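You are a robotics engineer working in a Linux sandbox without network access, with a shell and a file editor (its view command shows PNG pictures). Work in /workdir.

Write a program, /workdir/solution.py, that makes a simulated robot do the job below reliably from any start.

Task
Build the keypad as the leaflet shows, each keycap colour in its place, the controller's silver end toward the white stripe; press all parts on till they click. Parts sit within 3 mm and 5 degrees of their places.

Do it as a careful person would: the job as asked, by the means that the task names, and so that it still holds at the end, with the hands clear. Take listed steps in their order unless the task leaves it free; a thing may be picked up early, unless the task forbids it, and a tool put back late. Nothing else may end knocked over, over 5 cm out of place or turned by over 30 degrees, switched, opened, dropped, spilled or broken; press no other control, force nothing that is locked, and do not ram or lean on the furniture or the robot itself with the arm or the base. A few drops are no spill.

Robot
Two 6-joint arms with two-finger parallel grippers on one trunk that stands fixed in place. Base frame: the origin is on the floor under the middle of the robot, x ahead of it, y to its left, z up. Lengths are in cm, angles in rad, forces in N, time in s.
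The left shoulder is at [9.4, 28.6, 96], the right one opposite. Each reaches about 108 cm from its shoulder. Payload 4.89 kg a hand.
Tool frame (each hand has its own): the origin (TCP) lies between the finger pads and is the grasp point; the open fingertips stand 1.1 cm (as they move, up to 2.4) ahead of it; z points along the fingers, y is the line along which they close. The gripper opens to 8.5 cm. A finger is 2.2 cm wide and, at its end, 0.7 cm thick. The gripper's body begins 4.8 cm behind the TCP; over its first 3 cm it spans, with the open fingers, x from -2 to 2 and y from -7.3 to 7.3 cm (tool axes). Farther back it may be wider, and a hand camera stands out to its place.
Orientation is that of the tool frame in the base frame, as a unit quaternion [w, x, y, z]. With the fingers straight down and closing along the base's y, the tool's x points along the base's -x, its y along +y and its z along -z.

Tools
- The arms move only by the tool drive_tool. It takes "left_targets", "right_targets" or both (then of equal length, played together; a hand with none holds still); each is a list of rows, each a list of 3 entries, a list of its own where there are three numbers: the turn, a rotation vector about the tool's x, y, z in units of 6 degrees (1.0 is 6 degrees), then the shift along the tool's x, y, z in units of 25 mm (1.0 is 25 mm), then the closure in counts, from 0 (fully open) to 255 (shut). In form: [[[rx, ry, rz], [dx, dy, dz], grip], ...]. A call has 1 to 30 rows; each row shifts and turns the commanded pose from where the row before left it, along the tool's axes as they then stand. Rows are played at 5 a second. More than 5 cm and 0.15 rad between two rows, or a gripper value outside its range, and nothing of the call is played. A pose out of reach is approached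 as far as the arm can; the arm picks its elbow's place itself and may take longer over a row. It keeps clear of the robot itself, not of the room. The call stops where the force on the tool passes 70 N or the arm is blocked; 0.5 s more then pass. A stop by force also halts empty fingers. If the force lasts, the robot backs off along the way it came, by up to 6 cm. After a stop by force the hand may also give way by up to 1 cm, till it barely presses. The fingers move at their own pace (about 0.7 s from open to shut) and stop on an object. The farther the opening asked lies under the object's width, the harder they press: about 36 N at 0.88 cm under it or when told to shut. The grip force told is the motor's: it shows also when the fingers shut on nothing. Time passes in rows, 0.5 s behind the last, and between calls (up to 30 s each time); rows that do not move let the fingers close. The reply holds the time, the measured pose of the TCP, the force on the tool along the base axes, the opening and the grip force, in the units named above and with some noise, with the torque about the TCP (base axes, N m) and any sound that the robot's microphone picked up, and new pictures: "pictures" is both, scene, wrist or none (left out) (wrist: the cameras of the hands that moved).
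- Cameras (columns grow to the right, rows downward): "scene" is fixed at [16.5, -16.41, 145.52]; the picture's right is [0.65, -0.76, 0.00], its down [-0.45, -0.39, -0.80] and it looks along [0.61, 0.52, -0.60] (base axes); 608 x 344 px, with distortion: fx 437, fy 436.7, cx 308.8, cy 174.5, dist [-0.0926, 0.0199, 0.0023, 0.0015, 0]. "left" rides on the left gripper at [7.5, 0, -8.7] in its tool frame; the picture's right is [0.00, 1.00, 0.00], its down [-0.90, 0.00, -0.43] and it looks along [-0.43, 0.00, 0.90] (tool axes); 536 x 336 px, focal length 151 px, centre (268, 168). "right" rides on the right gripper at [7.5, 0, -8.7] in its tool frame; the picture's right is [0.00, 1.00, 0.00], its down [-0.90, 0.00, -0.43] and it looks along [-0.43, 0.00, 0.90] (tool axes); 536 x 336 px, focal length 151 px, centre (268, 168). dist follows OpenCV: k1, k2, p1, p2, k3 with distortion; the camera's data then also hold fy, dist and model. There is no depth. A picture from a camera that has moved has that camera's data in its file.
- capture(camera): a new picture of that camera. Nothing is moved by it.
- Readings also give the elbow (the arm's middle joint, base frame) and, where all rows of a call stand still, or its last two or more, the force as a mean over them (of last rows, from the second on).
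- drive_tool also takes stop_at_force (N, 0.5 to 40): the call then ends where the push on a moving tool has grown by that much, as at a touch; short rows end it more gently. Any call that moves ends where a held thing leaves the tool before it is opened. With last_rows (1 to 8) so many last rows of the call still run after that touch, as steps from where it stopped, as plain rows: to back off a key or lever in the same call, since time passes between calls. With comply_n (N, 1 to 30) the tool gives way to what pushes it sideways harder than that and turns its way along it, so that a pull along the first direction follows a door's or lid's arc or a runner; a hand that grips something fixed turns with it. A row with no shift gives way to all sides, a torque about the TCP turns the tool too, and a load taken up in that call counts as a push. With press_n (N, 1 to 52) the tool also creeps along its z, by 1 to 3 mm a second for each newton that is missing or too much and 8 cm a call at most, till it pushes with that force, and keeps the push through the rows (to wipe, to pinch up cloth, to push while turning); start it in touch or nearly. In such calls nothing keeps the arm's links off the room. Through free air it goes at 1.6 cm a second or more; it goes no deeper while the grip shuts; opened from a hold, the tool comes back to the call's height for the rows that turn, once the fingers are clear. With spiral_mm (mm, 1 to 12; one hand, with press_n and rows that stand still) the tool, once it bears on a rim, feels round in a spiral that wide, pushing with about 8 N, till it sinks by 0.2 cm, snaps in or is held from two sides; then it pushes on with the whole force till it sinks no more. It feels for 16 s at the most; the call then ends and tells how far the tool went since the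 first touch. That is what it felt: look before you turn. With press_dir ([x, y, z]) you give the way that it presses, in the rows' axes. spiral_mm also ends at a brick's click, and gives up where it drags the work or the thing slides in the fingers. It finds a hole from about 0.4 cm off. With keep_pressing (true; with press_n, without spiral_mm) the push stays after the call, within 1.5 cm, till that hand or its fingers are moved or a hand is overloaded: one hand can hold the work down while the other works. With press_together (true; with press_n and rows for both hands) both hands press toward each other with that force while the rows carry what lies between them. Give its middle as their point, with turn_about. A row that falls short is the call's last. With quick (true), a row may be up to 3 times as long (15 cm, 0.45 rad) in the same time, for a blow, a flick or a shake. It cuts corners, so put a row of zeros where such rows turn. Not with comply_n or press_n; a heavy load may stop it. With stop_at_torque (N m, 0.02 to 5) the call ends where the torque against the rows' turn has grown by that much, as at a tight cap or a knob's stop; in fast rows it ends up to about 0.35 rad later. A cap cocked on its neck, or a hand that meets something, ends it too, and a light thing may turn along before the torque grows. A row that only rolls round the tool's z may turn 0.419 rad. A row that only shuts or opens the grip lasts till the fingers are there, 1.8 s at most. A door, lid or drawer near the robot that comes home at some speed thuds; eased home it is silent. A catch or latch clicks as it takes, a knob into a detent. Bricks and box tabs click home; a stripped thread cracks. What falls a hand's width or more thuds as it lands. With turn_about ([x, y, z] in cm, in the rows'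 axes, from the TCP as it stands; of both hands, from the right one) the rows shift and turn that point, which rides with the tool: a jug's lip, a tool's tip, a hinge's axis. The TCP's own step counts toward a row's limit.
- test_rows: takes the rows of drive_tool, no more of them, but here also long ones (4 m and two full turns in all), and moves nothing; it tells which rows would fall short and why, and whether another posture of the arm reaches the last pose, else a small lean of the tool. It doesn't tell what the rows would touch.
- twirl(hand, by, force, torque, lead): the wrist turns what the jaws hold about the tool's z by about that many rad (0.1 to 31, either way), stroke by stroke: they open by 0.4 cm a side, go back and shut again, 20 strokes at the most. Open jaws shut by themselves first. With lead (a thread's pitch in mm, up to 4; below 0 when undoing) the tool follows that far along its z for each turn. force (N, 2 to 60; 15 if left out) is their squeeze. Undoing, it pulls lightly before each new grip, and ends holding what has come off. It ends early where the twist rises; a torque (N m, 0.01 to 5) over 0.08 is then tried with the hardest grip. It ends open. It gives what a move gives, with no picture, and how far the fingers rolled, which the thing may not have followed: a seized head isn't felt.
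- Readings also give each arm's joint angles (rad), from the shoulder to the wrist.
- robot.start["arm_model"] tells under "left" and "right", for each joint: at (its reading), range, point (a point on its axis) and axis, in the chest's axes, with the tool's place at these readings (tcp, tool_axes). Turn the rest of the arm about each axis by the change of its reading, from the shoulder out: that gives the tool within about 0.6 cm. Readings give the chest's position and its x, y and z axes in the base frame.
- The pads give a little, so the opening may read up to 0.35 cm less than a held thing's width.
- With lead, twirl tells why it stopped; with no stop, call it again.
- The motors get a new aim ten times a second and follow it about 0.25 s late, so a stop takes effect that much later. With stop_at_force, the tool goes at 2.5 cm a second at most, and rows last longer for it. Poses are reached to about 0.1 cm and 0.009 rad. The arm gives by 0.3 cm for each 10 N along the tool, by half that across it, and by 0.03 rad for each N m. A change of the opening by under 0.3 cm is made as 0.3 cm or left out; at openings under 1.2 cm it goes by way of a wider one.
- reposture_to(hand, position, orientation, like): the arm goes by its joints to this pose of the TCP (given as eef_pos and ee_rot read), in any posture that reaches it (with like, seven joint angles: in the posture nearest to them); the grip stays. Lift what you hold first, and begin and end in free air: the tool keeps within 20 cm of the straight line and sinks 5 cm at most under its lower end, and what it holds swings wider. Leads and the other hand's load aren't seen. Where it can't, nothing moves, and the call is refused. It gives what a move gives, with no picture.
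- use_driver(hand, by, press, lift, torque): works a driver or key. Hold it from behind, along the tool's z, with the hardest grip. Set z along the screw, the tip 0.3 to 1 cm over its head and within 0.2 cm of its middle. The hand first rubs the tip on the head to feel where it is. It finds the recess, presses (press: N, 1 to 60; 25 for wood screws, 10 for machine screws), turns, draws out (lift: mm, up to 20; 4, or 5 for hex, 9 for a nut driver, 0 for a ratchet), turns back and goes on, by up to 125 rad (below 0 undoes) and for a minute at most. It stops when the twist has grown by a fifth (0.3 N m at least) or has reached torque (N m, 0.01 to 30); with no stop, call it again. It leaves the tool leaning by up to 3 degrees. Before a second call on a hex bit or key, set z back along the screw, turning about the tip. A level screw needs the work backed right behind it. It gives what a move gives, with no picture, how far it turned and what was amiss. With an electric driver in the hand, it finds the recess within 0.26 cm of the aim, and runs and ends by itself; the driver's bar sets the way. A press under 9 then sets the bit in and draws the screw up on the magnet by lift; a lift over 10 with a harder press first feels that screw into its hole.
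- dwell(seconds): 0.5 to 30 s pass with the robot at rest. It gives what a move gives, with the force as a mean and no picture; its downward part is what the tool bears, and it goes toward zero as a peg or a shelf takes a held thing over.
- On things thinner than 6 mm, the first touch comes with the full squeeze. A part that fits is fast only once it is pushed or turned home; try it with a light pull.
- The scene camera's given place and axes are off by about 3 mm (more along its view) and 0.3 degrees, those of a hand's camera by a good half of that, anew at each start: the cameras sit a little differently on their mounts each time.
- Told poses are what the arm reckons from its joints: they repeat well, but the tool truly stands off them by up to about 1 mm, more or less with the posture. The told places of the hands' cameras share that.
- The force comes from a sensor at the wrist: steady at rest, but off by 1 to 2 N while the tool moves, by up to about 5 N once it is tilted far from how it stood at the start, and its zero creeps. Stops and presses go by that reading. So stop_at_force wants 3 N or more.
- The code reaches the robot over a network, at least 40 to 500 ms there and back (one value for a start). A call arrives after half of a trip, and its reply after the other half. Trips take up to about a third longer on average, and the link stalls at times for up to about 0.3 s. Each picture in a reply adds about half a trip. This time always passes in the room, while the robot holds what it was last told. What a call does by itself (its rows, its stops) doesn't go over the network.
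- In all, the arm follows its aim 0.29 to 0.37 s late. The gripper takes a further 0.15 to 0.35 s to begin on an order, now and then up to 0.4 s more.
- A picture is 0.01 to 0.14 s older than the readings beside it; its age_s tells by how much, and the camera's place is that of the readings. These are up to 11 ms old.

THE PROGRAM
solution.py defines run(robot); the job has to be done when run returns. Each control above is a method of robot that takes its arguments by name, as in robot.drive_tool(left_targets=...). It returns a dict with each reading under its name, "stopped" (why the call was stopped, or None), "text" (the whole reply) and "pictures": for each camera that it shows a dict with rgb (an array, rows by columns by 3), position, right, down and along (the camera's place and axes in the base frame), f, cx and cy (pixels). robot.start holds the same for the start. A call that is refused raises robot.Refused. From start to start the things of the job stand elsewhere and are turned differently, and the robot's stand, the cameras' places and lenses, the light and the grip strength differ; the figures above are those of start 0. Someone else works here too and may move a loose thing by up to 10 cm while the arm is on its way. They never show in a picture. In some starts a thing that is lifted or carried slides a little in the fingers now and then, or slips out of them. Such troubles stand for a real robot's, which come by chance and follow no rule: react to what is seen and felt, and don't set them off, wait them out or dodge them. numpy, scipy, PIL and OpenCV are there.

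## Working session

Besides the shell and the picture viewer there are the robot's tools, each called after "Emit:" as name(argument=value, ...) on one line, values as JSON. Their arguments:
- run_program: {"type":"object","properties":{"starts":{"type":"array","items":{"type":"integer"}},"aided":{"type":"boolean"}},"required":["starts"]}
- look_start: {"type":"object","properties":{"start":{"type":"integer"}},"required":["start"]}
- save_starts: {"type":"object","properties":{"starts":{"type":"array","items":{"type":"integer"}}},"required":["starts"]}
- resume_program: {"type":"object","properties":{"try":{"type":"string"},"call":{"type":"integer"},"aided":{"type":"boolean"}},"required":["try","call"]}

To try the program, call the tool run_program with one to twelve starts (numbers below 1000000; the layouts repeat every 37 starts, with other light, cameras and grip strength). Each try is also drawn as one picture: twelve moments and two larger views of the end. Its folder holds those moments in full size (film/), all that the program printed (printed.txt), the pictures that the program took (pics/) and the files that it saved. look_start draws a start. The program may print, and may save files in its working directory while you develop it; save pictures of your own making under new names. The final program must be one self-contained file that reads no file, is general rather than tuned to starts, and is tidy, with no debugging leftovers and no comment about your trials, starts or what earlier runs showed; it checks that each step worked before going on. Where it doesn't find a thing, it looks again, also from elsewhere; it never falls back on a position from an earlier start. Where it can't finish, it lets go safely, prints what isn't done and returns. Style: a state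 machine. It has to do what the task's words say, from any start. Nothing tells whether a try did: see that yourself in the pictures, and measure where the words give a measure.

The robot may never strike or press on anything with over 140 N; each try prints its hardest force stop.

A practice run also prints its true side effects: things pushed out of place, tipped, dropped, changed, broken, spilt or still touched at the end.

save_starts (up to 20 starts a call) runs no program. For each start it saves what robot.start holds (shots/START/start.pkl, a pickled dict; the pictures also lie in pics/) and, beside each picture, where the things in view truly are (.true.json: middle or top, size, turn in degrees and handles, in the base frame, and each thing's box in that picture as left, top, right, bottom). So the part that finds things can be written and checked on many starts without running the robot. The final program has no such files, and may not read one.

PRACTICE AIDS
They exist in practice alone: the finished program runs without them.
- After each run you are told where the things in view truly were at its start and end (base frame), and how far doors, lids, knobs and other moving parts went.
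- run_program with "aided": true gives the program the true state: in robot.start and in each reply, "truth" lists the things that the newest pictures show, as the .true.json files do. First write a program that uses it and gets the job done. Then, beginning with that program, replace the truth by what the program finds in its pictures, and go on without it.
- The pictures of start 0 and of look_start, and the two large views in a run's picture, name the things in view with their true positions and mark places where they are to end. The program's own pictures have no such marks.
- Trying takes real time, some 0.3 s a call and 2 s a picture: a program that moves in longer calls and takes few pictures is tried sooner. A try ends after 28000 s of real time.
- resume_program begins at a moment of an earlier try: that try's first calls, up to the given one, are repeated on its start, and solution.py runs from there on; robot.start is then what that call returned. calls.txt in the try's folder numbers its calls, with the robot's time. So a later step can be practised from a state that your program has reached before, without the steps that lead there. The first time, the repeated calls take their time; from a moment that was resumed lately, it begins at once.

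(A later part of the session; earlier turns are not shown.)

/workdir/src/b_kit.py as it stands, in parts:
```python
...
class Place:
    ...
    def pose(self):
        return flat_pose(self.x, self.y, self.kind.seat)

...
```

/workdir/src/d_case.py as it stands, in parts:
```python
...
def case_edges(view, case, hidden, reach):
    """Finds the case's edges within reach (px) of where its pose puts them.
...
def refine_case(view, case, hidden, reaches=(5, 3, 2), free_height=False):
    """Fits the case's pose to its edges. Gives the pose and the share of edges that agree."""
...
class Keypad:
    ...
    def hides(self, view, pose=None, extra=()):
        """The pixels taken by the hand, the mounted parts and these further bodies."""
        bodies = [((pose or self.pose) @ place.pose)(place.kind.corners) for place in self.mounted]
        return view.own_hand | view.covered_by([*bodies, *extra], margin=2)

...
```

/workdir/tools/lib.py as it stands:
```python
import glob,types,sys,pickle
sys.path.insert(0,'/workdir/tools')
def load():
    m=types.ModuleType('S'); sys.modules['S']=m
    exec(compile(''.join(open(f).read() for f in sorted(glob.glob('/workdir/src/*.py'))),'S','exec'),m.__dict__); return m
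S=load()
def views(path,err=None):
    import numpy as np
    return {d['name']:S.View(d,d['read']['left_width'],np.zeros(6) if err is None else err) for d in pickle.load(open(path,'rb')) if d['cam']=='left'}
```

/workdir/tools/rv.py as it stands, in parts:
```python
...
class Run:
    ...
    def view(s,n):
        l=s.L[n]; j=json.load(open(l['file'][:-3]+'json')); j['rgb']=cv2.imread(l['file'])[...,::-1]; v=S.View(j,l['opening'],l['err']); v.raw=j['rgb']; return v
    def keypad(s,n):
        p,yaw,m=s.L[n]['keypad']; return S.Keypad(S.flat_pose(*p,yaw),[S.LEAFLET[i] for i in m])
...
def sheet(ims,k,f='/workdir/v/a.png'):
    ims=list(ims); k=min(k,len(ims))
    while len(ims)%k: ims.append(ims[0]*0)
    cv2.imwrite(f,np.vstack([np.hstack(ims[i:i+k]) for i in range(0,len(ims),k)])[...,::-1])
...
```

```bash
cd /workdir && cat src/g_plan.py; cat exp/dev.py tools/rv.py tools/odd.py tools/mk.py
```

```text
# ------------------------------------------------------------ planning grasps

LEAST_LEAN, MOST_LEAN = np.radians(-30), np.radians(45)
FINGER_HALF = 1.1
FINGER_PLAY = 1.2                    # how much wider than the part the fingers open
FLOOR_GAP = 0.17                     # the least that a fingertip keeps off the floor


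def hand_points(opening):
    """Points on the outside of the fingers, the knuckles and the camera, in the tool's frame."""
    gap = opening / 2
    shells = (((-1.1, 0, 1.1), (gap + 0.1, gap + 0.75), TIP), ((-1.1, 1.1), (gap + 1.1,), 1.4), ((-1.1, 1.1), (gap + 1.5,), 0.4),
              ((-1.9, 1.9), (gap, gap + 1.4), -1.4), ((-1.3, 1.3), (gap + 2.9,), -1.8), ((-2.4, 10.0), (0.0, 3.0), -6.0))
    return np.vstack([box_corners(xs, side * np.array(ys), (z,)) for xs, ys, z in shells for side in (-1, 1)])


class Surroundings:
    """What a view shows of the things that stand on the bench round the hand."""
    STEP, REACH = 0.25, 20.0

    def __init__(self, view, keypad, ignored=()):
        self.keypad, self.bench_z = keypad, keypad.pose.p[2]
        steps = np.arange(-self.REACH, self.REACH, self.STEP)
        self.grid = np.stack([*np.meshgrid(steps, steps, indexing="ij"), np.zeros((len(steps),) * 2)], axis=-1)
        self.grid += (*view.tool.p[:2], self.bench_z)
        unknown = view.own_hand | view.covered_by(ignored, margin=2)

        def shows(mask):
            return [view.sample((mask & ~unknown).astype(np.float32), self.grid + height * Z) > 0.5 for height in (0.1, 1.1)]

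        def distance_to(mask):
            mask = cv2.morphologyEx(mask.astype(np.uint8), cv2.MORPH_OPEN, np.ones((2, 2), np.uint8))
            return cv2.distanceTransform(1 - mask, cv2.DIST_L2, 5) * self.STEP

        self.room = distance_to(np.logical_and(*shows(~view.wood)))
        self.bare_room = distance_to(~np.logical_or(*shows(view.wood)))

    def crowding(self, points):
        """How much these points of the hand would run into things: 0 if not at all."""
        cells = np.clip(np.round((points - self.grid[0, 0])[:, :2] / self.STEP).astype(int), 0, len(self.grid) - 1)
        low = points[:, 2] < self.bench_z + CASE_TOP + 0.1
        cost = (np.clip(1 - self.room[cells[:, 0], cells[:, 1]] / 0.6, 0, 1) ** 2)[low].sum()
        local = self.keypad.pose.inverse()(points)
        for place in self.keypad.mounted:
            cost += (np.abs(local - place.pose(place.kind.middle)) < place.kind.size / 2 + 0.1).all(axis=1).sum()
        return cost

    def free_spots(self, room):
        """Places on bare wood with at least this much room round them, the handiest first."""
        fit = self.bare_room >= room
        spots = self.grid[fit]
        merit = (np.minimum(self.bare_room[fit], room + 2) - 0.08 * np.linalg.norm(spots - self.grid.mean(axis=(0, 1)), axis=1)
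                 - 0.5 * np.maximum(np.linalg.norm((spots - SHOULDER)[:, :2], axis=1) - 83, 0))
        return spots[np.argsort(-merit)]


@dataclass
class Grasp:
    part: Sighting
    tool: Pose
    release_lean: float              # the hand's lean for putting the part down
    direct: bool                     # whether the part can be pressed on as it is held
    cost: float

    @property
    def hold(self):
        """The part's pose in the tool's frame."""
        return self.tool.inverse() @ self.part.pose

    @property
    def width(self):
        return float(np.ptp(self.hold(self.part.kind.corners)[:, 1]))


def mounting_poses(hold, kind, seat):
    """The tool's poses within reach that put a part so held on this seat, the least turned first."""
    tools = [seat @ likeness @ hold.inverse() for likeness in kind.likenesses]
    tools = [tool for tool in tools if abs(tool.R[:, 1] @ (seat @ kind.mounting_hand).R[:, 1]) > 0.99]
    return sorted((tool for tool in tools if reachable(tool.shifted(4 * Z))), key=lambda tool: abs(hand_yaw(tool.R)))


def direct_grasps(part, seat):
    kind, half_turn = part.kind, Pose(np.zeros(3), turn(np.pi * Z))
    for likeness in kind.likenesses if kind.period < 6 else (*kind.likenesses, half_turn):
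        tool = part.pose @ likeness @ kind.mounting_hand
        lowest = tool(box_corners((-FINGER_HALF, FINGER_HALF), (0,), (TIP,)))[:, 2].min()
        if abs(tool.R[2, 1]) < 0.05 and LEAST_LEAN < hand_lean(tool.R) < MOST_LEAN and lowest > part.floor + FLOOR_GAP:
            for mounting in mounting_poses(tool.inverse() @ part.pose, kind, seat)[:1]:
                yield Grasp(part, tool, 0.0, True, 0.3 * abs(hand_yaw(tool.R)) + 0.2 * abs(hand_yaw(mounting.R)))


def level_axes(part):
    """The level directions along which the fingers can close on the part."""
    kind = part.kind
    axes = [sign * axis for axis in np.eye(3) for sign in (1, -1)]
    if not kind.period and abs(part.pose.R[2, 2]) > 0.9:
        axes = [likeness.R[:, 0] for likeness in kind.likenesses]
    return [part.pose.R @ axis for axis in axes if abs(part.pose.R[2] @ axis) < 0.1]


def deepest_hold(part, yaw, lean, release_lean):
    """The tool's pose that takes in most of the part, with the fingers off the floor at both leans."""
    R = hand_axes(yaw, lean)
    corners = (part.corners - part.middle) @ R
    sideways = np.linspace(-0.6, 0.6, 13)
    depth = np.full(len(sideways), 0.5)
    for down in (np.array([-np.sin(each), 0, np.cos(each)]) for each in (lean, release_lean)):
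        spare = (corners @ down).max() - FLOOR_GAP - FINGER_HALF * abs(down[0]) - sideways * down[0]
        depth = np.minimum(depth, spare / down[2])
    best = np.argmax(depth - 0.2 * np.abs(sideways))
    return Pose(part.middle + R @ (sideways[best], 0, depth[best] - TIP), R), depth[best]


def regrasps(part):
    """Grasps after which the part is put down again, nearer or more upright than it was."""
    rests = np.abs(np.radians((0, *part.kind.tilts)))
    for axis in level_axes(part):
        yaw, up = wrap(heading(axis) - QUARTER), part.pose.R[:, 2]
        tilt = np.arctan2(np.cross(Z, up) @ axis, up[2]) if abs(up @ axis) < 0.1 else None
        for lean in np.linspace(LEAST_LEAN, MOST_LEAN, 11):
            turns = [0.0] if tilt is None else [np.sign(tilt) * rest - tilt for rest in rests]
            for release_lean in np.unique(np.clip(lean + np.array(turns), LEAST_LEAN, MOST_LEAN)):
                after = part.tilt if tilt is None else abs(wrap(tilt + release_lean - lean))
                rest = rests[np.argmin(np.abs(rests - after))]
                tool, depth = deepest_hold(part, yaw, lean, release_lean)
                cost = 3 + 2.5 * rest + 3 * abs(after - rest) + 0.3 * abs(yaw) + 0.5 * (lean ** 2 + release_lean ** 2) - depth
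                yield Grasp(part, tool, release_lean, False, cost)


def plan_grasp(part, seat, surroundings=None, failed=()):
    """The best way to take the part; None if it is out of reach. Tool poses that failed before are shunned."""
    def cost(grasp):
        repeats = sum(np.linalg.norm(tool.p - grasp.tool.p) < 1.5 and np.trace(tool.R.T @ grasp.tool.R) > 2.9 for tool in failed)
        crowding = surroundings.crowding(grasp.tool(hand_points(grasp.width + FINGER_PLAY))) if surroundings else 0
        return grasp.cost + crowding + 2.5 * repeats

    grasps = sorted((*direct_grasps(part, seat), *regrasps(part)), key=lambda grasp: grasp.cost)
    best, least = None, np.inf
    for grasp in grasps:
        if grasp.cost < least and reachable(grasp.tool.shifted(4 * Z)) and cost(grasp) < least:
            best, least = grasp, cost(grasp)
    return best


def release_poses(grasp, spot, seat):
    """The tool's poses that put the held part down on the spot; first those that suit the next grasp."""
    kind = grasp.part.kind

    def next_cost(tool):
        following = plan_grasp(Sighting(kind, tool @ grasp.hold), seat)
        return following.cost if following else np.inf

    tools = [kind.resting(*spot, hand_axes(yaw, grasp.release_lean) @ grasp.hold.R) @ grasp.hold.inverse()
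             for yaw in (0.0, QUARTER, -QUARTER)]
    return sorted((tool for tool in tools if reachable(tool.shifted(4 * Z))), key=next_cost)


def looking_pose(spot, yaw):
    """A pose from which the camera sees the spot closely, just in front of the fingers."""
    for R in (hand_axes(yaw), *(hand_axes(heading(spot - SHOULDER), lean) for lean in np.radians((0, -8, -16, -23)))):
        tool = Pose(spot - 6.6 * R[:, 2], R)
        if reachable(tool):
            return tool
    return None


def survey_poses(bench_z, sweep):
    """Poses whose views together cover the bench. Each sweep looks from other places."""
    aside, yaw = ((0.0, 0.0), (9.0, 0.6), (-9.0, -0.6))[sweep]
    near = [Pose(np.array([77.0, y + aside, bench_z + 15]), hand_axes(yaw)) for y in (20, 43, 66)]
    far = [Pose(np.array([91.0, y - aside, bench_z + 17]), hand_axes(0, -0.35)) for y in (20, 43, 66)]
    return [tool for tool in near + far if reachable(tool)]
# ---- development wrapper (never in the final file)
import time as _time, traceback as _tb, pickle as _pk
np.set_printoptions(precision=2, suppress=True, linewidth=200)
_NAMES={'key switch':SWITCH,'controller board':CONTROLLER,'keypad screen':SCREEN,'brass knob':KNOB}
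def _kind(n): return _NAMES.get(n) or CAPS.get(n.split()[0])
class _Robot:
    def __init__(s,r): s.r=r; s.start=r.start; s.Refused=r.Refused; s.truth=r.start.get('truth'); s.n=0; s.clock=0
    def capture(s,**k):
        s.n+=1; r=s.r.capture(**k); s.truth=r.get('truth'); return r
    def drive_tool(s,**k):
        s.n+=1
        try: r=s.r.drive_tool(**k)
        except s.r.Refused as e: P('   REFUSED',e); raise
        s.clock=r['clock']; st=r['stopped']
        if 'press_n' in k: P(f"   [{s.n}] press {k['press_n']} {k.get('spiral_mm')} at",np.array(r['left_eef_pos']),r.get('heard'),(st or '')[30:75],[l[41:] for l in r['text'].split('\n') if 'first touch' in l],'F',r['left_contact_force'],'w',r['left_width'])
        elif st or r.get('heard'): P(f'   [{s.n}] STOP',(st or '')[:130],r.get('heard'),r['left_eef_pos'],r['left_contact_force'])
        odd=[l for l in r['text'].split('\n') if l and not l.startswith(('left','right','chest','clock','heard','stopped','the left tool went','truth'))]
        if odd: P('   TEXT',str(odd)[:300])
        return r
_F=open('note.txt','w')
def P(*a): print(*a,file=_F,flush=True)
class DevJob(Job):
    looks=[]
    def look(s,tool=None):
        v=Job.look(s,tool); s.looks.append(dict(n=s.robot.n,opening=s.arm.opening,err=s.mount_error,truth=s.robot.truth,state=s.state,bench=s.bench_z,keypad=s.keypad and (s.keypad.pose.p,s.keypad.pose.yaw,[LEAFLET.index(p) for p in s.keypad.mounted]))); return v
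    def terr(s,part):
        ts=[t for t in s.robot.truth or [] if _kind(t['name']) is part.kind]
        if not ts: return ''
        t=min(ts,key=lambda t:np.linalg.norm(part.middle-t['centre']))
        return f"ERR {part.middle-t['centre']} yaw {np.degrees(wrap(part.pose.yaw-np.radians(t['yaw']),part.kind.period or 1e-6)):.0f} true tilt {t['tilt']}"
    def cerr(s):
        ts=[t for t in s.robot.truth or [] if t['name']=='keypad case']
        return ts and f"CERR {s.keypad.pose.p[:2]-ts[0]['centre'][:2]} {np.degrees(wrap(s.keypad.pose.yaw-np.radians(ts[0]['yaw']))):.1f}" or ''
    def report(s,name):
        if name in('find_case','feel_bench') and s.keypad: return f'{s.keypad.pose.p} {s.cerr()}'
        if name=='calibrate': return f"{s.mount_error*(1,1,1,57,57,57)} missing {dict(Counter(p.kind.name for p in LEAFLET)-Counter(p.kind.name for p in s.loose))} extra {dict(Counter(p.kind.name for p in s.loose)-Counter(p.kind.name for p in LEAFLET))}"
        if name=='choose' and s.part and s.to_do: return f'{s.place} {s.part.middle} {s.part.share:.2f}'
        if name=='approach':
            g=s.grasp; p=s.part
            return f"{p.middle} tilt {np.degrees(p.tilt):.0f} share {p.share:.2f} wood {p.on_wood} {s.terr(p)} "+(f"| direct {g.direct} yaw {np.degrees(hand_yaw(g.tool.R)):.0f} lean {np.degrees(hand_lean(g.tool.R)):.0f}>{np.degrees(g.release_lean):.0f} cost {g.cost:.1f}" if g and g.part is p else '')
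        if name=='grip': return f"w {s.arm.opening} ({s.grasp.width:.2f}) f {s.arm.reading['left_finger_force']} hold {s.grasp.hold.p}"
        if name=='carry': return f"{s.cerr()} foot-seat {(s.arm.pose@s.grasp.hold).p-s.seat.p} case {s.keypad.pose.p[:2]} {s.terr(Sighting(s.place.kind,s.arm.pose@s.grasp.hold))}"
        if name=='set_down': return f'{s.loose[-1].middle} tilt {np.degrees(s.loose[-1].tilt):.0f} yaw {np.degrees(hand_yaw(s.arm.aim.R)):.0f}'
        return ''
def _wrap(name):
    def f(s):
        s.state=name; n=s.robot.n
        try: r=getattr(Job,name)(s)
        except Setback: P(f'{n:4d} {s.robot.clock:6.1f} {name} SETBACK',[f'{x.name}:{x.lineno}' for x in _tb.extract_tb(__import__("sys").exc_info()[2])[1:]],'w',s.arm.opening); s.odd.append(name+'!'); raise
        if name in('survey','set_down','push_home'): s.odd.append(name)
        P(f'{n:4d} {s.robot.clock:6.1f} {name}>{r.name}',s.report(name)); return r
    return f
for _s in State:
    if _s is not State.DONE: setattr(DevJob,_s.name.lower(),_wrap(_s.name.lower()))
def run(robot):
    job=DevJob(_Robot(robot)); job.odd=[]; t=_time.process_time()
    try: (HOOK(job) if 'HOOK' in globals() else None); job.run()
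    except Exception: P(_tb.format_exc()); print('CRASH',_tb.format_exc()[-300:])
    _pk.dump(job.looks,open('looks.pkl','wb')); print(f'calls {job.robot.n} cpu {_time.process_time()-t:.0f}',dict(Counter(job.odd)))
"""views of a dev run: Run('015').view(n), .keypad(n), .truth(n)"""
from lib import *; import numpy as np,cv2,json,time,collections
np.set_printoptions(precision=2,suppress=True,linewidth=170)
class Run:
    def __init__(s,tag):
        s.dir=glob.glob(f'/workdir/runs/{tag}' if '_' in tag else f'/workdir/runs/{tag}_*')[0]; L=pickle.load(open(s.dir+'/looks.pkl','rb'))
        fs=sorted((f for f in glob.glob(s.dir+'/pics/*_left.png')),key=lambda f:int(f.split('/')[-1].split('_')[0]))[-len(L):]
        s.L={l['n']:dict(l,file=f) for l,f in zip(L,fs)}
    def view(s,n):
        l=s.L[n]; j=json.load(open(l['file'][:-3]+'json')); j['rgb']=cv2.imread(l['file'])[...,::-1]; v=S.View(j,l['opening'],l['err']); v.raw=j['rgb']; return v
    def keypad(s,n):
        p,yaw,m=s.L[n]['keypad']; return S.Keypad(S.flat_pose(*p,yaw),[S.LEAFLET[i] for i in m])
    def truth(s,n): return s.L[n]['truth']
def sheet(ims,k,f='/workdir/v/a.png'):
    ims=list(ims); k=min(k,len(ims))
    while len(ims)%k: ims.append(ims[0]*0)
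    cv2.imwrite(f,np.vstack([np.hstack(ims[i:i+k]) for i in range(0,len(ims),k)])[...,::-1])
def crop(v,p,h,im=None,size=360):
    c=v.project(np.array(p,float)).round().astype(int)+200
    return cv2.resize(np.pad(v.raw if im is None else im,((200,200),(200,200),(0,0)))[c[1]-h:c[1]+h,c[0]-h:c[0]+h],(size,size),interpolation=cv2.INTER_CUBIC)
if __name__=='__main__':
    R=Run(sys.argv[1]); ims=[]
    for n in map(int,sys.argv[2].split(',')):
        v=R.view(n); im=np.ascontiguousarray(crop(v,sys.argv[3:6],int(sys.argv[6])) if len(sys.argv)>3 else v.raw)
        cv2.putText(im,str(n),(4,16),0,.55,(255,255,0),1); ims.append(im)
    sheet(ims,4 if len(sys.argv)>3 else 3)
"""odd.py run: the unusual lines of each start's note"""
import sys,glob,re
for d in sorted(glob.glob(f'/workdir/runs/{sys.argv[1]}*'),key=lambda d:int(d.split('start')[-1])):
    L=open(d+'/note.txt').read().split('\n'); print('==',d.split('/')[-1],open(d+'/printed.txt').read().replace('\n',' ')[:160]); k=0; last=''
    for l in L:
        if 'choose>' in l: last=l
        m=re.search(r'share (\S+)',l)
        odd=('SETBACK' in l or ('STOP' in l and k>3) or 'REFUSED' in l or 'TEXT' in l or ('press' in l and 'snap' not in l) or 'direct False' in l or 'approach>CHOOSE' in l or 'wood False' in l or 'push_home' in l or 'survey>' in l or 'SET_DOWN' in l and 'grip' not in l
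             or ('calibrate' in l and 'missing {} extra {}' not in l) or (m and float(m.group(1))<0.68) or 'Error' in l)
        k+=1
        if odd: print((last.split('APPROACH ')[-1][:7] if 'APPROACH' in last else '').ljust(7),re.sub(r'stopped in |\(left hand\): |; the commanded.*? (?=None|thud|snap)|the force on the tool |it sank and bears again, or is held from two','',l.strip())[:int(sys.argv[2]) if len(sys.argv)>2 else 170])
"""mk.py test.py [src files prefixes]: builds solution.py from src + test script"""
import sys,glob
src=''.join(open(f).read() for f in sorted(glob.glob('/workdir/src/*.py')))
if len(sys.argv)>1: src+='\n\n'+open(sys.argv[1]).read()
open('/workdir/solution.py','w').write(src)
```

```bash
cd /workdir && cat src/h_job.py
```

```text
# -------------------------------------------------------------------- the job

USUAL_BENCH_Z = 74.0
TRAVEL_HEIGHT = 8.3                  # of the TCP over the bench: a held part clears the finished keypad
PRESS_FORCE, PUSH_FORCE = 25, 33
TRIES_PER_PLACE = 14
MOST_SETBACKS = 80


class Setback(Exception):
    """A step didn't turn out as it should have."""


class State(Enum):
    MAKE_ROOM = auto()
    FIND_CASE = auto()
    FEEL_BENCH = auto()
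    CALIBRATE = auto()
    CHOOSE = auto()
    SURVEY = auto()
    APPROACH = auto()
    GRIP = auto()
    SET_DOWN = auto()
    CARRY = auto()
    INSERT = auto()
    PUSH_HOME = auto()
    RECOVER = auto()
    FINISH = auto()
    DONE = auto()


class Job:
    """One method for each state: it does that step, checks it, and gives the next state."""

    def __init__(self, robot):
        self.robot = robot
        self.arm = Arm(robot, "left")
        self.bench_z = USUAL_BENCH_Z
        self.mount_error = np.zeros(6)
        self.calibrated = False
        self.keypad = None
        self.to_do = list(LEAFLET)
        self.loose = []              # sightings of the parts that lie about
        self.viewpoints = []         # those of the present search that are still to come
        self.failed = []             # tool poses of grasps that came to nothing
        self.tries = Counter()
        self.part = None             # the one that is being fetched
        self.grasp = None
        self.holding = False

    def run(self):
        state = State.MAKE_ROOM
        while state is not State.DONE:
            try:
                state = getattr(self, state.name.lower())()
            except (Setback, self.robot.Refused):
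                self.tries["setbacks"] += 1
                state = State.DONE if state is State.FINISH else State.RECOVER
        left_out = [str(place) for place in LEAFLET if not self.keypad or place not in self.keypad.mounted]
        print("Not mounted: " + "; ".join(left_out) if left_out else "The keypad is built.")

    # What the states share.

    @property
    def place(self):
        return self.to_do[0]

    @property
    def seat(self):
        return self.keypad.pose @ self.place.pose

    @property
    def held_bodies(self):
        return [(self.arm.pose @ self.grasp.hold)(1.2 * self.grasp.part.kind.corners)] if self.holding else []

    def over(self, point, height, R=hand_axes(0)):
        return Pose(np.array([point[0], point[1], self.bench_z + height]), R)

    def check(self, stopped):
        """Raises a setback if a move was cut short or the part is no longer between the fingers."""
        if stopped or self.holding and self.arm.opening < self.grasp.width - 0.6:
            raise Setback

    def travel(self, goal):
        """Goes up, across and down to the goal, never turning the wrist the long way round."""
        start, low = self.arm.aim, self.bench_z + 6.4
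        way = [self.over(pose.p, TRAVEL_HEIGHT, pose.R) if pose.p[2] < low else pose for pose in (start, goal)]
        yaws = [hand_yaw(pose.R) for pose in way]
        if abs(yaws[1] - yaws[0]) > 2.8:
            way.insert(1, Pose((way[0].p + way[1].p) / 2, hand_axes(np.mean(yaws))))
        if way[0] is start:
            del way[0]
        if way[-1] is not goal:
            way.append(goal)
        self.check(self.arm.move(*way, step=3.0 if self.holding else 4.5))

    def look(self, tool=None):
        if tool is not None:
            self.travel(tool)
        return View(self.robot.capture(camera="left")["pictures"]["left"], self.arm.opening, self.mount_error)

    def locate_keypad(self):
        """Looks for the keypad where it was last seen, then farther round."""
        for x, y, yaw in ((3, 0, 0), (3, 9, 0.7), (3, -9, -0.7), (12, 0, 0), (-7, 0, 0), (8, 16, 0), (8, -16, 0)):
            tool = self.over(self.keypad.pose.p + (x, y, 0), 15, hand_axes(yaw, -0.2))
            if reachable(tool) and self.keypad.follow(self.look(tool), self.held_bodies):
                return
        raise Setback

    def note(self, parts):
        for part in parts:
            same = [old for old in self.loose if old.kind is part.kind and np.linalg.norm(old.middle - part.middle) < 1.8]
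            self.loose = [old for old in self.loose if not any(old is each for each in same)] + [part]

    def let_go(self):
        self.holding = False
        self.arm.set_opening(self.grasp.width + 0.9)
        self.arm.move(self.over(self.arm.aim.p, TRAVEL_HEIGHT, self.arm.aim.R), step=3.0)

    def next_place(self, done):
        place = self.to_do.pop(0)
        if done:
            self.keypad.mounted.append(place)
        else:
            self.to_do = [other for other in self.to_do if (other.x, other.y) != (place.x, place.y)]
        self.failed, self.viewpoints = [], []
        return State.CHOOSE

    # Getting ready.

    def make_room(self):
        right = Arm(self.robot, "right")
        self.check(right.move(Pose(np.array([46.0, -32.0, right.pose.p[2]]), right.pose.R)))
        self.arm.grip = counts(0)
        return State.FIND_CASE

    def find_case(self):
        self.tries["case"] += 1
        for point in ((74, 40), (87, 40), (80, 22), (80, 58), (64, 40)) if self.tries["case"] <= 5 else ():
            view = self.look(self.over(point, 26, hand_axes(0.3 * (self.tries["case"] - 1) * (-1) ** self.tries["case"])))
            for z in self.bench_z + np.array((0, -3, 3)):
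                case = search_case(view, z, lambda pose: view.own_hand, free_height=True)
                if case is not None:
                    self.keypad, self.bench_z = Keypad(case), case.p[2]
                    return State.FEEL_BENCH
        return State.FIND_CASE if self.tries["case"] < 5 else State.FINISH

    def feel_bench(self):
        """Touches bare wood near the case: all heights are reckoned from it."""
        view = self.look(self.over((min(self.keypad.pose.p[0], 82), self.keypad.pose.p[1]), 15))
        for spot in Surroundings(view, self.keypad).free_spots(2.5)[:1]:
            self.travel(self.over(spot, TIP + 1.5))
            if self.arm.feel(self.over(spot, TIP - 1.5), step=0.12):
                self.bench_z = self.arm.pose.p[2] - TIP
                self.keypad.pose = flat_pose(*self.keypad.pose.p[:2], self.bench_z, self.keypad.pose.yaw)
                return State.CALIBRATE
        raise Setback

    def calibrate(self):
        """Learns how the camera sits on the hand, from three views of the case."""
        views = []
        for yaw in (-1.5, 0.0, 1.5):
            tools = [self.over(self.keypad.pose.p + out * turn(yaw * Z)[:, 0], 8, hand_axes(yaw)) for out in (3, 0, -3)]
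            views.append(self.look(next(filter(reachable, tools), tools[-1])))
        error, case, share = calibrate(views, self.keypad.pose)
        if share < 0.75:
            raise Setback
        self.mount_error, self.keypad.pose, self.calibrated = error, case, True
        for tool in sorted(survey_poses(self.bench_z, 0), key=lambda tool: heading(tool.p - (84, 50, 0))):
            self.survey_from(tool)
        return State.CHOOSE

    # Fetching a part.

    def choose(self):
        if not self.to_do:
            return State.FINISH
        parts = [part for part in self.loose if part.kind is self.place.kind]
        if not parts:
            return State.SURVEY
        self.tries[self.place] += 1
        if self.tries[self.place] > TRIES_PER_PLACE:
            return self.next_place(done=False)
        self.part = max(parts, key=lambda part: part.share + 0.3 * self.keypad.holds(part.middle))
        self.loose = [part for part in self.loose if part is not self.part]
        return State.APPROACH

    def survey_from(self, tool):
        view = self.look(tool)
        self.keypad.follow(view)
        self.note(find_parts(view, self.keypad))

    def survey(self):
        """Looks from one more place for the part that is due."""
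        if not self.viewpoints:
            self.tries[self.place, "searches"] += 1
            if self.tries[self.place, "searches"] > 4:
                return self.next_place(done=False)
            self.arm.grip = counts(0)
            self.locate_keypad()
            self.viewpoints = [self.arm.aim]
            for sweep in range(3):
                self.viewpoints += sorted(survey_poses(self.bench_z, sweep),
                                          key=lambda tool: np.linalg.norm(tool.p - self.part.middle) if self.part else 0)
        self.survey_from(self.viewpoints.pop(0))
        return State.CHOOSE

    def approach(self):
        """Looks at the part from close by, till it is seen where it was expected, and plans the grasp."""
        for _ in range(3):
            expected, rough = self.part, plan_grasp(self.part, self.seat, failed=self.failed)
            tool = rough and looking_pose(expected.middle, hand_yaw(rough.tool.R))
            if not tool:
                return State.CHOOSE
            self.arm.grip = counts(rough.width + FINGER_PLAY)
            view = self.look(tool)
            self.keypad.follow(view)
            parts = [part for part in find_parts(view, self.keypad, expected.middle, enough=1.0) if part.kind is expected.kind]
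            if not parts:
                self.note(find_parts(view, self.keypad))
                return State.CHOOSE
            self.part = min(parts, key=lambda part: np.linalg.norm(part.middle - expected.middle))
            if np.linalg.norm((self.part.middle - expected.middle)[:2]) < 1.0:
                break
        if self.part.tilt > 0.1 or not self.part.on_wood:
            yaw = hand_yaw(tool.R)
            other = looking_pose(self.part.middle, yaw - np.copysign(QUARTER, yaw))
            self.part = study([view, self.look(other)], self.part, self.keypad) if other else self.part
        self.grasp = plan_grasp(self.part, self.seat, Surroundings(view, self.keypad, [self.part.corners]), self.failed)
        return State.GRIP if self.grasp else State.CHOOSE

    def grip(self):
        grasp, arm = self.grasp, self.arm
        self.failed.append(grasp.tool)
        self.loose.append(self.part)
        arm.grip = counts(grasp.width + FINGER_PLAY)
        self.travel(grasp.tool.shifted(4 * Z))
        short = arm.feel(grasp.tool)
        self.check(short > 0.4)
        if short:
            arm.rise(0.15)
        arm.set_opening(0)
        if not -0.4 < arm.opening - grasp.width < 0.25:
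            self.let_go()
            raise Setback
        self.failed.pop()
        self.loose.pop()
        off, closing = arm.pose.p - grasp.tool.p, grasp.tool.R[:, 1]
        grasp.tool, self.holding, self.viewpoints = grasp.tool.shifted(off - (off @ closing) * closing), True, []
        self.check(arm.move(self.over(arm.aim.p, max(TRAVEL_HEIGHT, arm.aim.p[2] - self.bench_z + 3), arm.aim.R), step=2.0))
        self.tries["insertions"] = 0
        return State.CARRY if grasp.direct else State.SET_DOWN

    def set_down(self):
        """Puts the held part on a free spot of the bench, the way that suits the next grasp."""
        grasp, here = self.grasp, self.arm.aim.p
        for point in ((min(here[0], 84), np.clip(here[1], 20, 66)), (78, 66), (78, 20), (86, 54), (76, 43)):
            surroundings = Surroundings(self.look(self.over(point, 11)), self.keypad, self.held_bodies)
            for spot in surroundings.free_spots(grasp.part.kind.radius + 1.8)[:400:20]:
                for tool in release_poses(grasp, spot, self.seat)[:1]:
                    if surroundings.crowding(tool(hand_points(grasp.width + FINGER_PLAY))) > 0.3:
                        continue
                    self.travel(self.over(tool.p, TRAVEL_HEIGHT, tool.R))
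                    self.check(self.arm.feel(tool.shifted(0.6 * Z)))
                    self.arm.feel(tool.shifted(0.03 * Z), step=0.2)
                    self.let_go()
                    self.note([Sighting(grasp.part.kind, tool @ grasp.hold, share=1.0)])
                    return State.CHOOSE
        raise Setback

    # Mounting it.

    def hovering(self, height):
        """The tool's pose that holds the part so high over its seat; None if the arm can't take it."""
        tools = mounting_poses(self.grasp.hold, self.place.kind, self.seat)
        return min(tools, key=lambda tool: abs(hand_yaw(tool.R) - hand_yaw(self.arm.aim.R)) + abs(hand_yaw(tool.R))
                   ).shifted(height * Z) if tools else None

    def carry(self):
        """Brings the part over its seat and then just short of it, with a look at the keypad each time."""
        high, low = 4.9 - self.place.kind.seat, self.place.kind.lead + 0.35
        height = high
        for _ in range(8):
            tool = self.hovering(height)
            if tool is None:
                return State.SET_DOWN
            if height == high:
                self.travel(tool)
            else:
                self.check(self.arm.move(tool, step=1.5))
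            seen = self.keypad.follow(self.look(), self.held_bodies)
            goal = self.hovering(height)
            if not seen or goal is None or np.linalg.norm(goal.p - tool.p) > (1.0 if height == high else 0.3):
                self.check(self.arm.move(self.over(self.arm.aim.p, TRAVEL_HEIGHT, self.arm.aim.R)))
                height = high
                if not seen:
                    self.locate_keypad()
            elif height == high:
                height = low
            else:
                self.check(self.arm.move(self.arm.aim.shifted((goal.p - self.arm.pose.p) * (1, 1, 0) - 0.15 * Z)))
                return State.INSERT
        raise Setback

    def insert(self):
        """Presses the part on, feeling round for its hole, till it clicks."""
        self.tries["insertions"] += 1
        self.arm.clicked = False
        for spiral in (3, 5):
            self.arm.press(PRESS_FORCE, 3, spiral_mm=spiral)
            if self.arm.clicked:
                self.let_go()
                return self.next_place(done=True)
            self.check(False)
            gap = (self.arm.pose @ self.grasp.hold).p[2] - self.seat.p[2]
            if gap < 0.1:
                return State.PUSH_HOME
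        self.check(self.arm.move(self.over(self.arm.aim.p, TRAVEL_HEIGHT, self.arm.aim.R), step=1.5))
        return State.CARRY if self.tries["insertions"] < 2 else State.SET_DOWN

    def push_home(self):
        """The part is in but slides between the fingers: pushes it the rest of the way with their tips."""
        kind, R = self.place.kind, self.arm.aim.R
        self.let_go()
        self.arm.set_opening(0)
        self.keypad.follow(self.look(), [self.seat(kind.corners), self.seat.shifted(kind.lead * Z)(kind.corners)])
        home = Pose(self.seat.p + (kind.size[2] + TIP) * Z, R)
        self.check(self.arm.move(home.shifted((kind.lead + 0.5) * Z), step=1.5))
        self.arm.press(PUSH_FORCE, 16)
        seated = self.arm.clicked
        self.arm.move(self.over(home.p, TRAVEL_HEIGHT, R))
        if not seated:
            raise Setback
        return self.next_place(done=True)

    # When something went wrong, and at the end.

    def recover(self):
        self.arm.move(self.over(self.arm.aim.p, max(TRAVEL_HEIGHT, self.arm.aim.p[2] - self.bench_z), self.arm.aim.R), step=2.0)
        self.holding = self.holding and self.arm.opening > self.grasp.width - 0.6
        if self.tries["setbacks"] > MOST_SETBACKS:
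            return State.FINISH
        if self.holding:
            return State.SET_DOWN
        if not self.calibrated:
            return State.FIND_CASE
        self.arm.grip = counts(0)
        tools = [self.over(self.arm.aim.p + (out, 0, 0), 14, hand_axes(0, -0.2)) for out in (2, -3, -8)]
        self.survey_from(next(filter(reachable, tools), tools[-1]))
        return State.CHOOSE

    def finish(self):
        if self.holding:
            self.arm.feel(self.over(self.arm.aim.p, TIP, self.arm.aim.R))
            self.let_go()
        self.arm.grip = counts(8.5)
        self.travel(self.over((62, 42), 26))
        return State.DONE


def run(robot):
    Job(robot).run()
```

```bash
cd /workdir && grep -n -B8 -A6 "carry SETBACK" runs/016_start3/note.txt | head -60 | cut -c1-220; tail -5 runs/016_start3/note.txt | cut -c1-200; cat tools/lib.py
```

```text
115- 289  579.2 approach>GRIP [88.39 30.26 74.83] tilt 0 share 0.85 wood True  | direct True yaw 1 lean 0>0 cost 0.3
116- 291  587.9 grip>CARRY w 1.99 (2.02) f 33.7 hold [-0.03  0.    2.78]
117- 295  594.1 carry>INSERT CERR [ 0.11 -0.01] 0.2 foot-seat [0.12 0.02 1.35] case [77.51 34.59] 
118-   [301] press 25 3 at [76.98 39.36 78.38] snap it sank and bears again, or is held from two  [' [-0.11, -0.26, -1.76]'] F [-0.7, 0.8, 3.4] w 1.96
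119- 300  603.3 insert>CHOOSE 
120- 303  603.3 choose>APPROACH knob at (+5.0, +0.0) [63.51 12.9  74.83] 0.88
121- 303  606.3 approach>GRIP [63.44 12.95 74.83] tilt 0 share 0.69 wood True  | direct True yaw -2 lean 0>0 cost 0.3
122- 305  614.5 grip>CARRY w 2.03 (2.02) f 33.7 hold [0.03 0.   2.81]
123: 309  681.3 carry SETBACK ['carry:1334'] w 1.96
124- 349  682.9 recover>SET_DOWN 
125- 350  694.1 set_down>CHOOSE [81.9  22.93 74.83] tilt 0 yaw -0
126- 357  694.1 choose>APPROACH knob at (+5.0, +0.0) [81.9  22.93 74.83] 1.00
127- 357  695.4 approach>GRIP [81.98 22.99 74.83] tilt 0 share 0.81 wood True  | direct True yaw -0 lean 0>0 cost 0.3
128- 359  703.5 grip>CARRY w 1.96 (2.02) f 34.3 hold [0.02 0.   2.79]
129: 363  770.3 carry SETBACK ['carry:1334'] w 1.96
130- 403  771.8 recover>SET_DOWN 
131- 404  783.2 set_down>CHOOSE [81.57 22.94 74.83] tilt 0 yaw 0
132- 411  783.2 choose>APPROACH knob at (+5.0, +0.0) [81.57 22.94 74.83] 1.00
133- 411  784.4 approach>GRIP [81.57 23.07 74.83] tilt 0 share 0.83 wood True  | direct True yaw 1 lean 0>0 cost 0.3
134- 413  792.3 grip>CARRY w 1.96 (2.02) f 34.6 hold [0.   0.   2.79]
135: 417  859.3 carry SETBACK ['carry:1334'] w 1.96
136- 457  860.9 recover>SET_DOWN 
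137-   [463] STOP stopped in row 4 (left hand): the force on the tool changed by as much as was asked; the commanded pose now lies on the row's line None [81.84, 22.93, 76.77] [-0.2, 0.9, 0.1]
138- 458  872.3 set_down>CHOOSE [81.85 22.93 74.83] tilt 0 yaw -0
139- 465  872.3 choose>APPROACH knob at (+5.0, +0.0) [81.85 22.93 74.83] 1.00
140- 465  874.2 approach>GRIP [81.8  23.   74.83] tilt 0 share 0.82 wood True  | direct True yaw 0 lean 0>0 cost 0.3
141- 467  882.3 grip>CARRY w 1.96 (2.02) f 33.6 hold [0.02 0.   2.78]
142: 471  949.3 carry SETBACK ['carry:1334'] w 1.96
143- 511  950.8 recover>SET_DOWN 
144- 512  962.3 set_down>CHOOSE [82.08 22.96 74.83] tilt 0 yaw 0
145- 519  962.3 choose>APPROACH knob at (+5.0, +0.0) [82.08 22.96 74.83] 1.00
146- 519  964.2 approach>GRIP [82.06 23.06 74.83] tilt 0 share 0.84 wood True  | direct True yaw 0 lean 0>0 cost 0.3
147- 521  971.9 grip>CARRY w 1.96 (2.02) f 34.0 hold [-0.    0.    2.85]
148: 525 1039.2 carry SETBACK ['carry:1334'] w 1.96
149- 565 1040.8 recover>SET_DOWN 
150- 566 1052.1 set_down>CHOOSE [81.57 22.94 74.83] tilt 0 yaw 0
151- 573 1052.1 choose>APPROACH knob at (+5.0, +0.0) [81.57 22.94 74.83] 1.00
152- 573 1053.4 approach>GRIP [81.59 23.03 74.83] tilt 0 share 0.82 wood True  | direct True yaw 3 lean 0>0 cost 0.3
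153- 575 1061.5 grip>CARRY w 1.96 (2.02) f 33.7 hold [-0.06  0.    2.78]
154: 579 1128.7 carry SETBACK ['carry:1334'] w 1.96
155- 619 1130.2 recover>SET_DOWN 
156- 620 1141.5 set_down>CHOOSE [83.1  23.14 74.83] tilt 0 yaw 0
157- 627 1141.5 choose>APPROACH knob at (+5.0, +0.0) [83.1  23.14 74.83] 1.00
158- 627 1142.8 approach>GRIP [83.1  23.21 74.83] tilt 0 share 0.85 wood True  | direct True yaw 1 lean 0>0 cost 0.3
159- 629 1150.9 grip>CARRY w 1.96 (2.02) f 33.9 hold [0.02 0.   2.81]
160: 633 1211.2 carry SETBACK ['carry:1334'] w 1.96
161- 670 1212.7 recover>SET_DOWN 
162- 671 1224.0 set_down>CHOOSE [81.8  22.93 74.83] tilt 0 yaw -0
163- 678 1224.0 choose>APPROACH knob at (+5.0, +0.0) [81.8  22.93 74.83] 1.00
164- 678 1225.8 approach>GRIP [81.78 23.07 74.83] tilt 0 share 0.83 wood True  | direct True yaw -0 lean 0>0 cost 0.3
165- 680 1233.6 grip>CARRY w 1.96 (2.02) f 33.6 hold [-0.03  0.    2.85]
166: 684 1300.7 carry SETBACK ['carry:1334'] w 1.96
167- 724 1302.2 recover>SET_DOWN 
168- 725 1313.5 set_down>CHOOSE [82.08 22.94 74.83] tilt 0 yaw 0
169- 732 1313.5 choose>APPROACH knob at (+5.0, +0.0) [82.08 22.94 74.83] 1.00
170- 732 1315.3 approach>GRIP [82.07 23.02 74.83] tilt 0 share 0.83 wood True  | direct True yaw 4 lean 0>0 cost 0.3
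171- 734 1323.2 grip>CARRY w 1.96 (2.02) f 34.1 hold [0.03 0.   2.81]
172: 738 1390.2 carry SETBACK ['carry:1334'] w 1.96
173- 778 1391.7 recover>SET_DOWN 
174- 779 1403.0 set_down>CHOOSE [82.09 22.95 74.83] tilt 0 yaw -0
1042 1824.6 recover>SET_DOWN 
1043 1835.9 set_down>CHOOSE [81.1  22.9  74.83] tilt 0 yaw -0
1050 1835.9 choose>CHOOSE 
1050 1835.9 choose>FINISH 
1050 1838.5 finish>DONE 
import glob,types,sys,pickle
sys.path.insert(0,'/workdir/tools')
def load():
    m=types.ModuleType('S'); sys.modules['S']=m
    exec(compile(''.join(open(f).read() for f in sorted(glob.glob('/workdir/src/*.py'))),'S','exec'),m.__dict__); return m
S=load()
def views(path,err=None):
    import numpy as np
    return {d['name']:S.View(d,d['read']['left_width'],np.zeros(6) if err is None else err) for d in pickle.load(open(path,'rb')) if d['cam']=='left'}
```

View /workdir/start0/pics/000_scene.png

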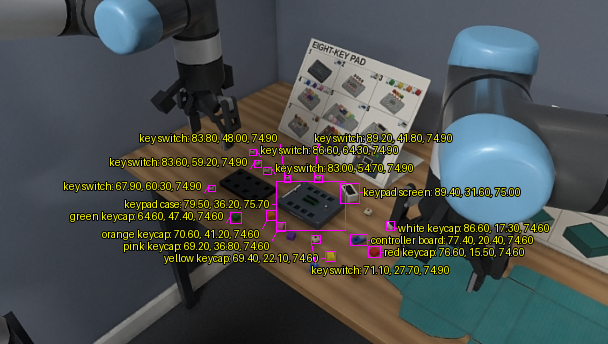

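```bash
cd /workdir && cat > tools/t17.py <<'E'
from rv import *
R=Run('016_start3'); ns=[n for n in R.L if 295<n<325]; print(ns,[R.L[n]['state'] for n in ns])
ims=[]
for n in [297,299,311,314,316,319]:
    if n not in R.L: continue
    v=R.view(n); k=R.keypad(n); hid=k.hides(v)
    e,c=S.case_edges(v,k.pose,hid,2); p,sh=S.refine_case(v,k.pose,hid); print(n,len(e),c,sh,p.p-k.pose.p)
    im=cv2.resize(v.raw,None,fx=2,fy=2,interpolation=cv2.INTER_CUBIC)
    for r in e: cv2.circle(im,(int(r[3]*2+.5),int(r[4]*2+.5)),2,(255,0,255),-1)
    im[cv2.resize(hid.astype(np.uint8),None,fx=2,fy=2)>0]//=2
    ims.append(im[60:560,236:836])
sheet(ims,3)
E
python tools/t17.py
```

```text
[297, 299, 305, 311, 314, 316, 319, 321, 324] ['carry', 'carry', 'approach', 'carry', 'carry', 'carry', 'carry', 'carry', 'carry']
297 22 25 0.88 [ 0.01 -0.02  0.  ]
299 21 25 0.84 [-0.    0.01  0.  ]
311 18 19 0.0 [0.04 0.03 0.  ]
314 34 34 0.9714285714285714 [0.03 0.06 0.  ]
316 18 19 0.0 [-0.    0.01  0.  ]
319 34 34 0.9696969696969697 [-0.01  0.02  0.  ]
```

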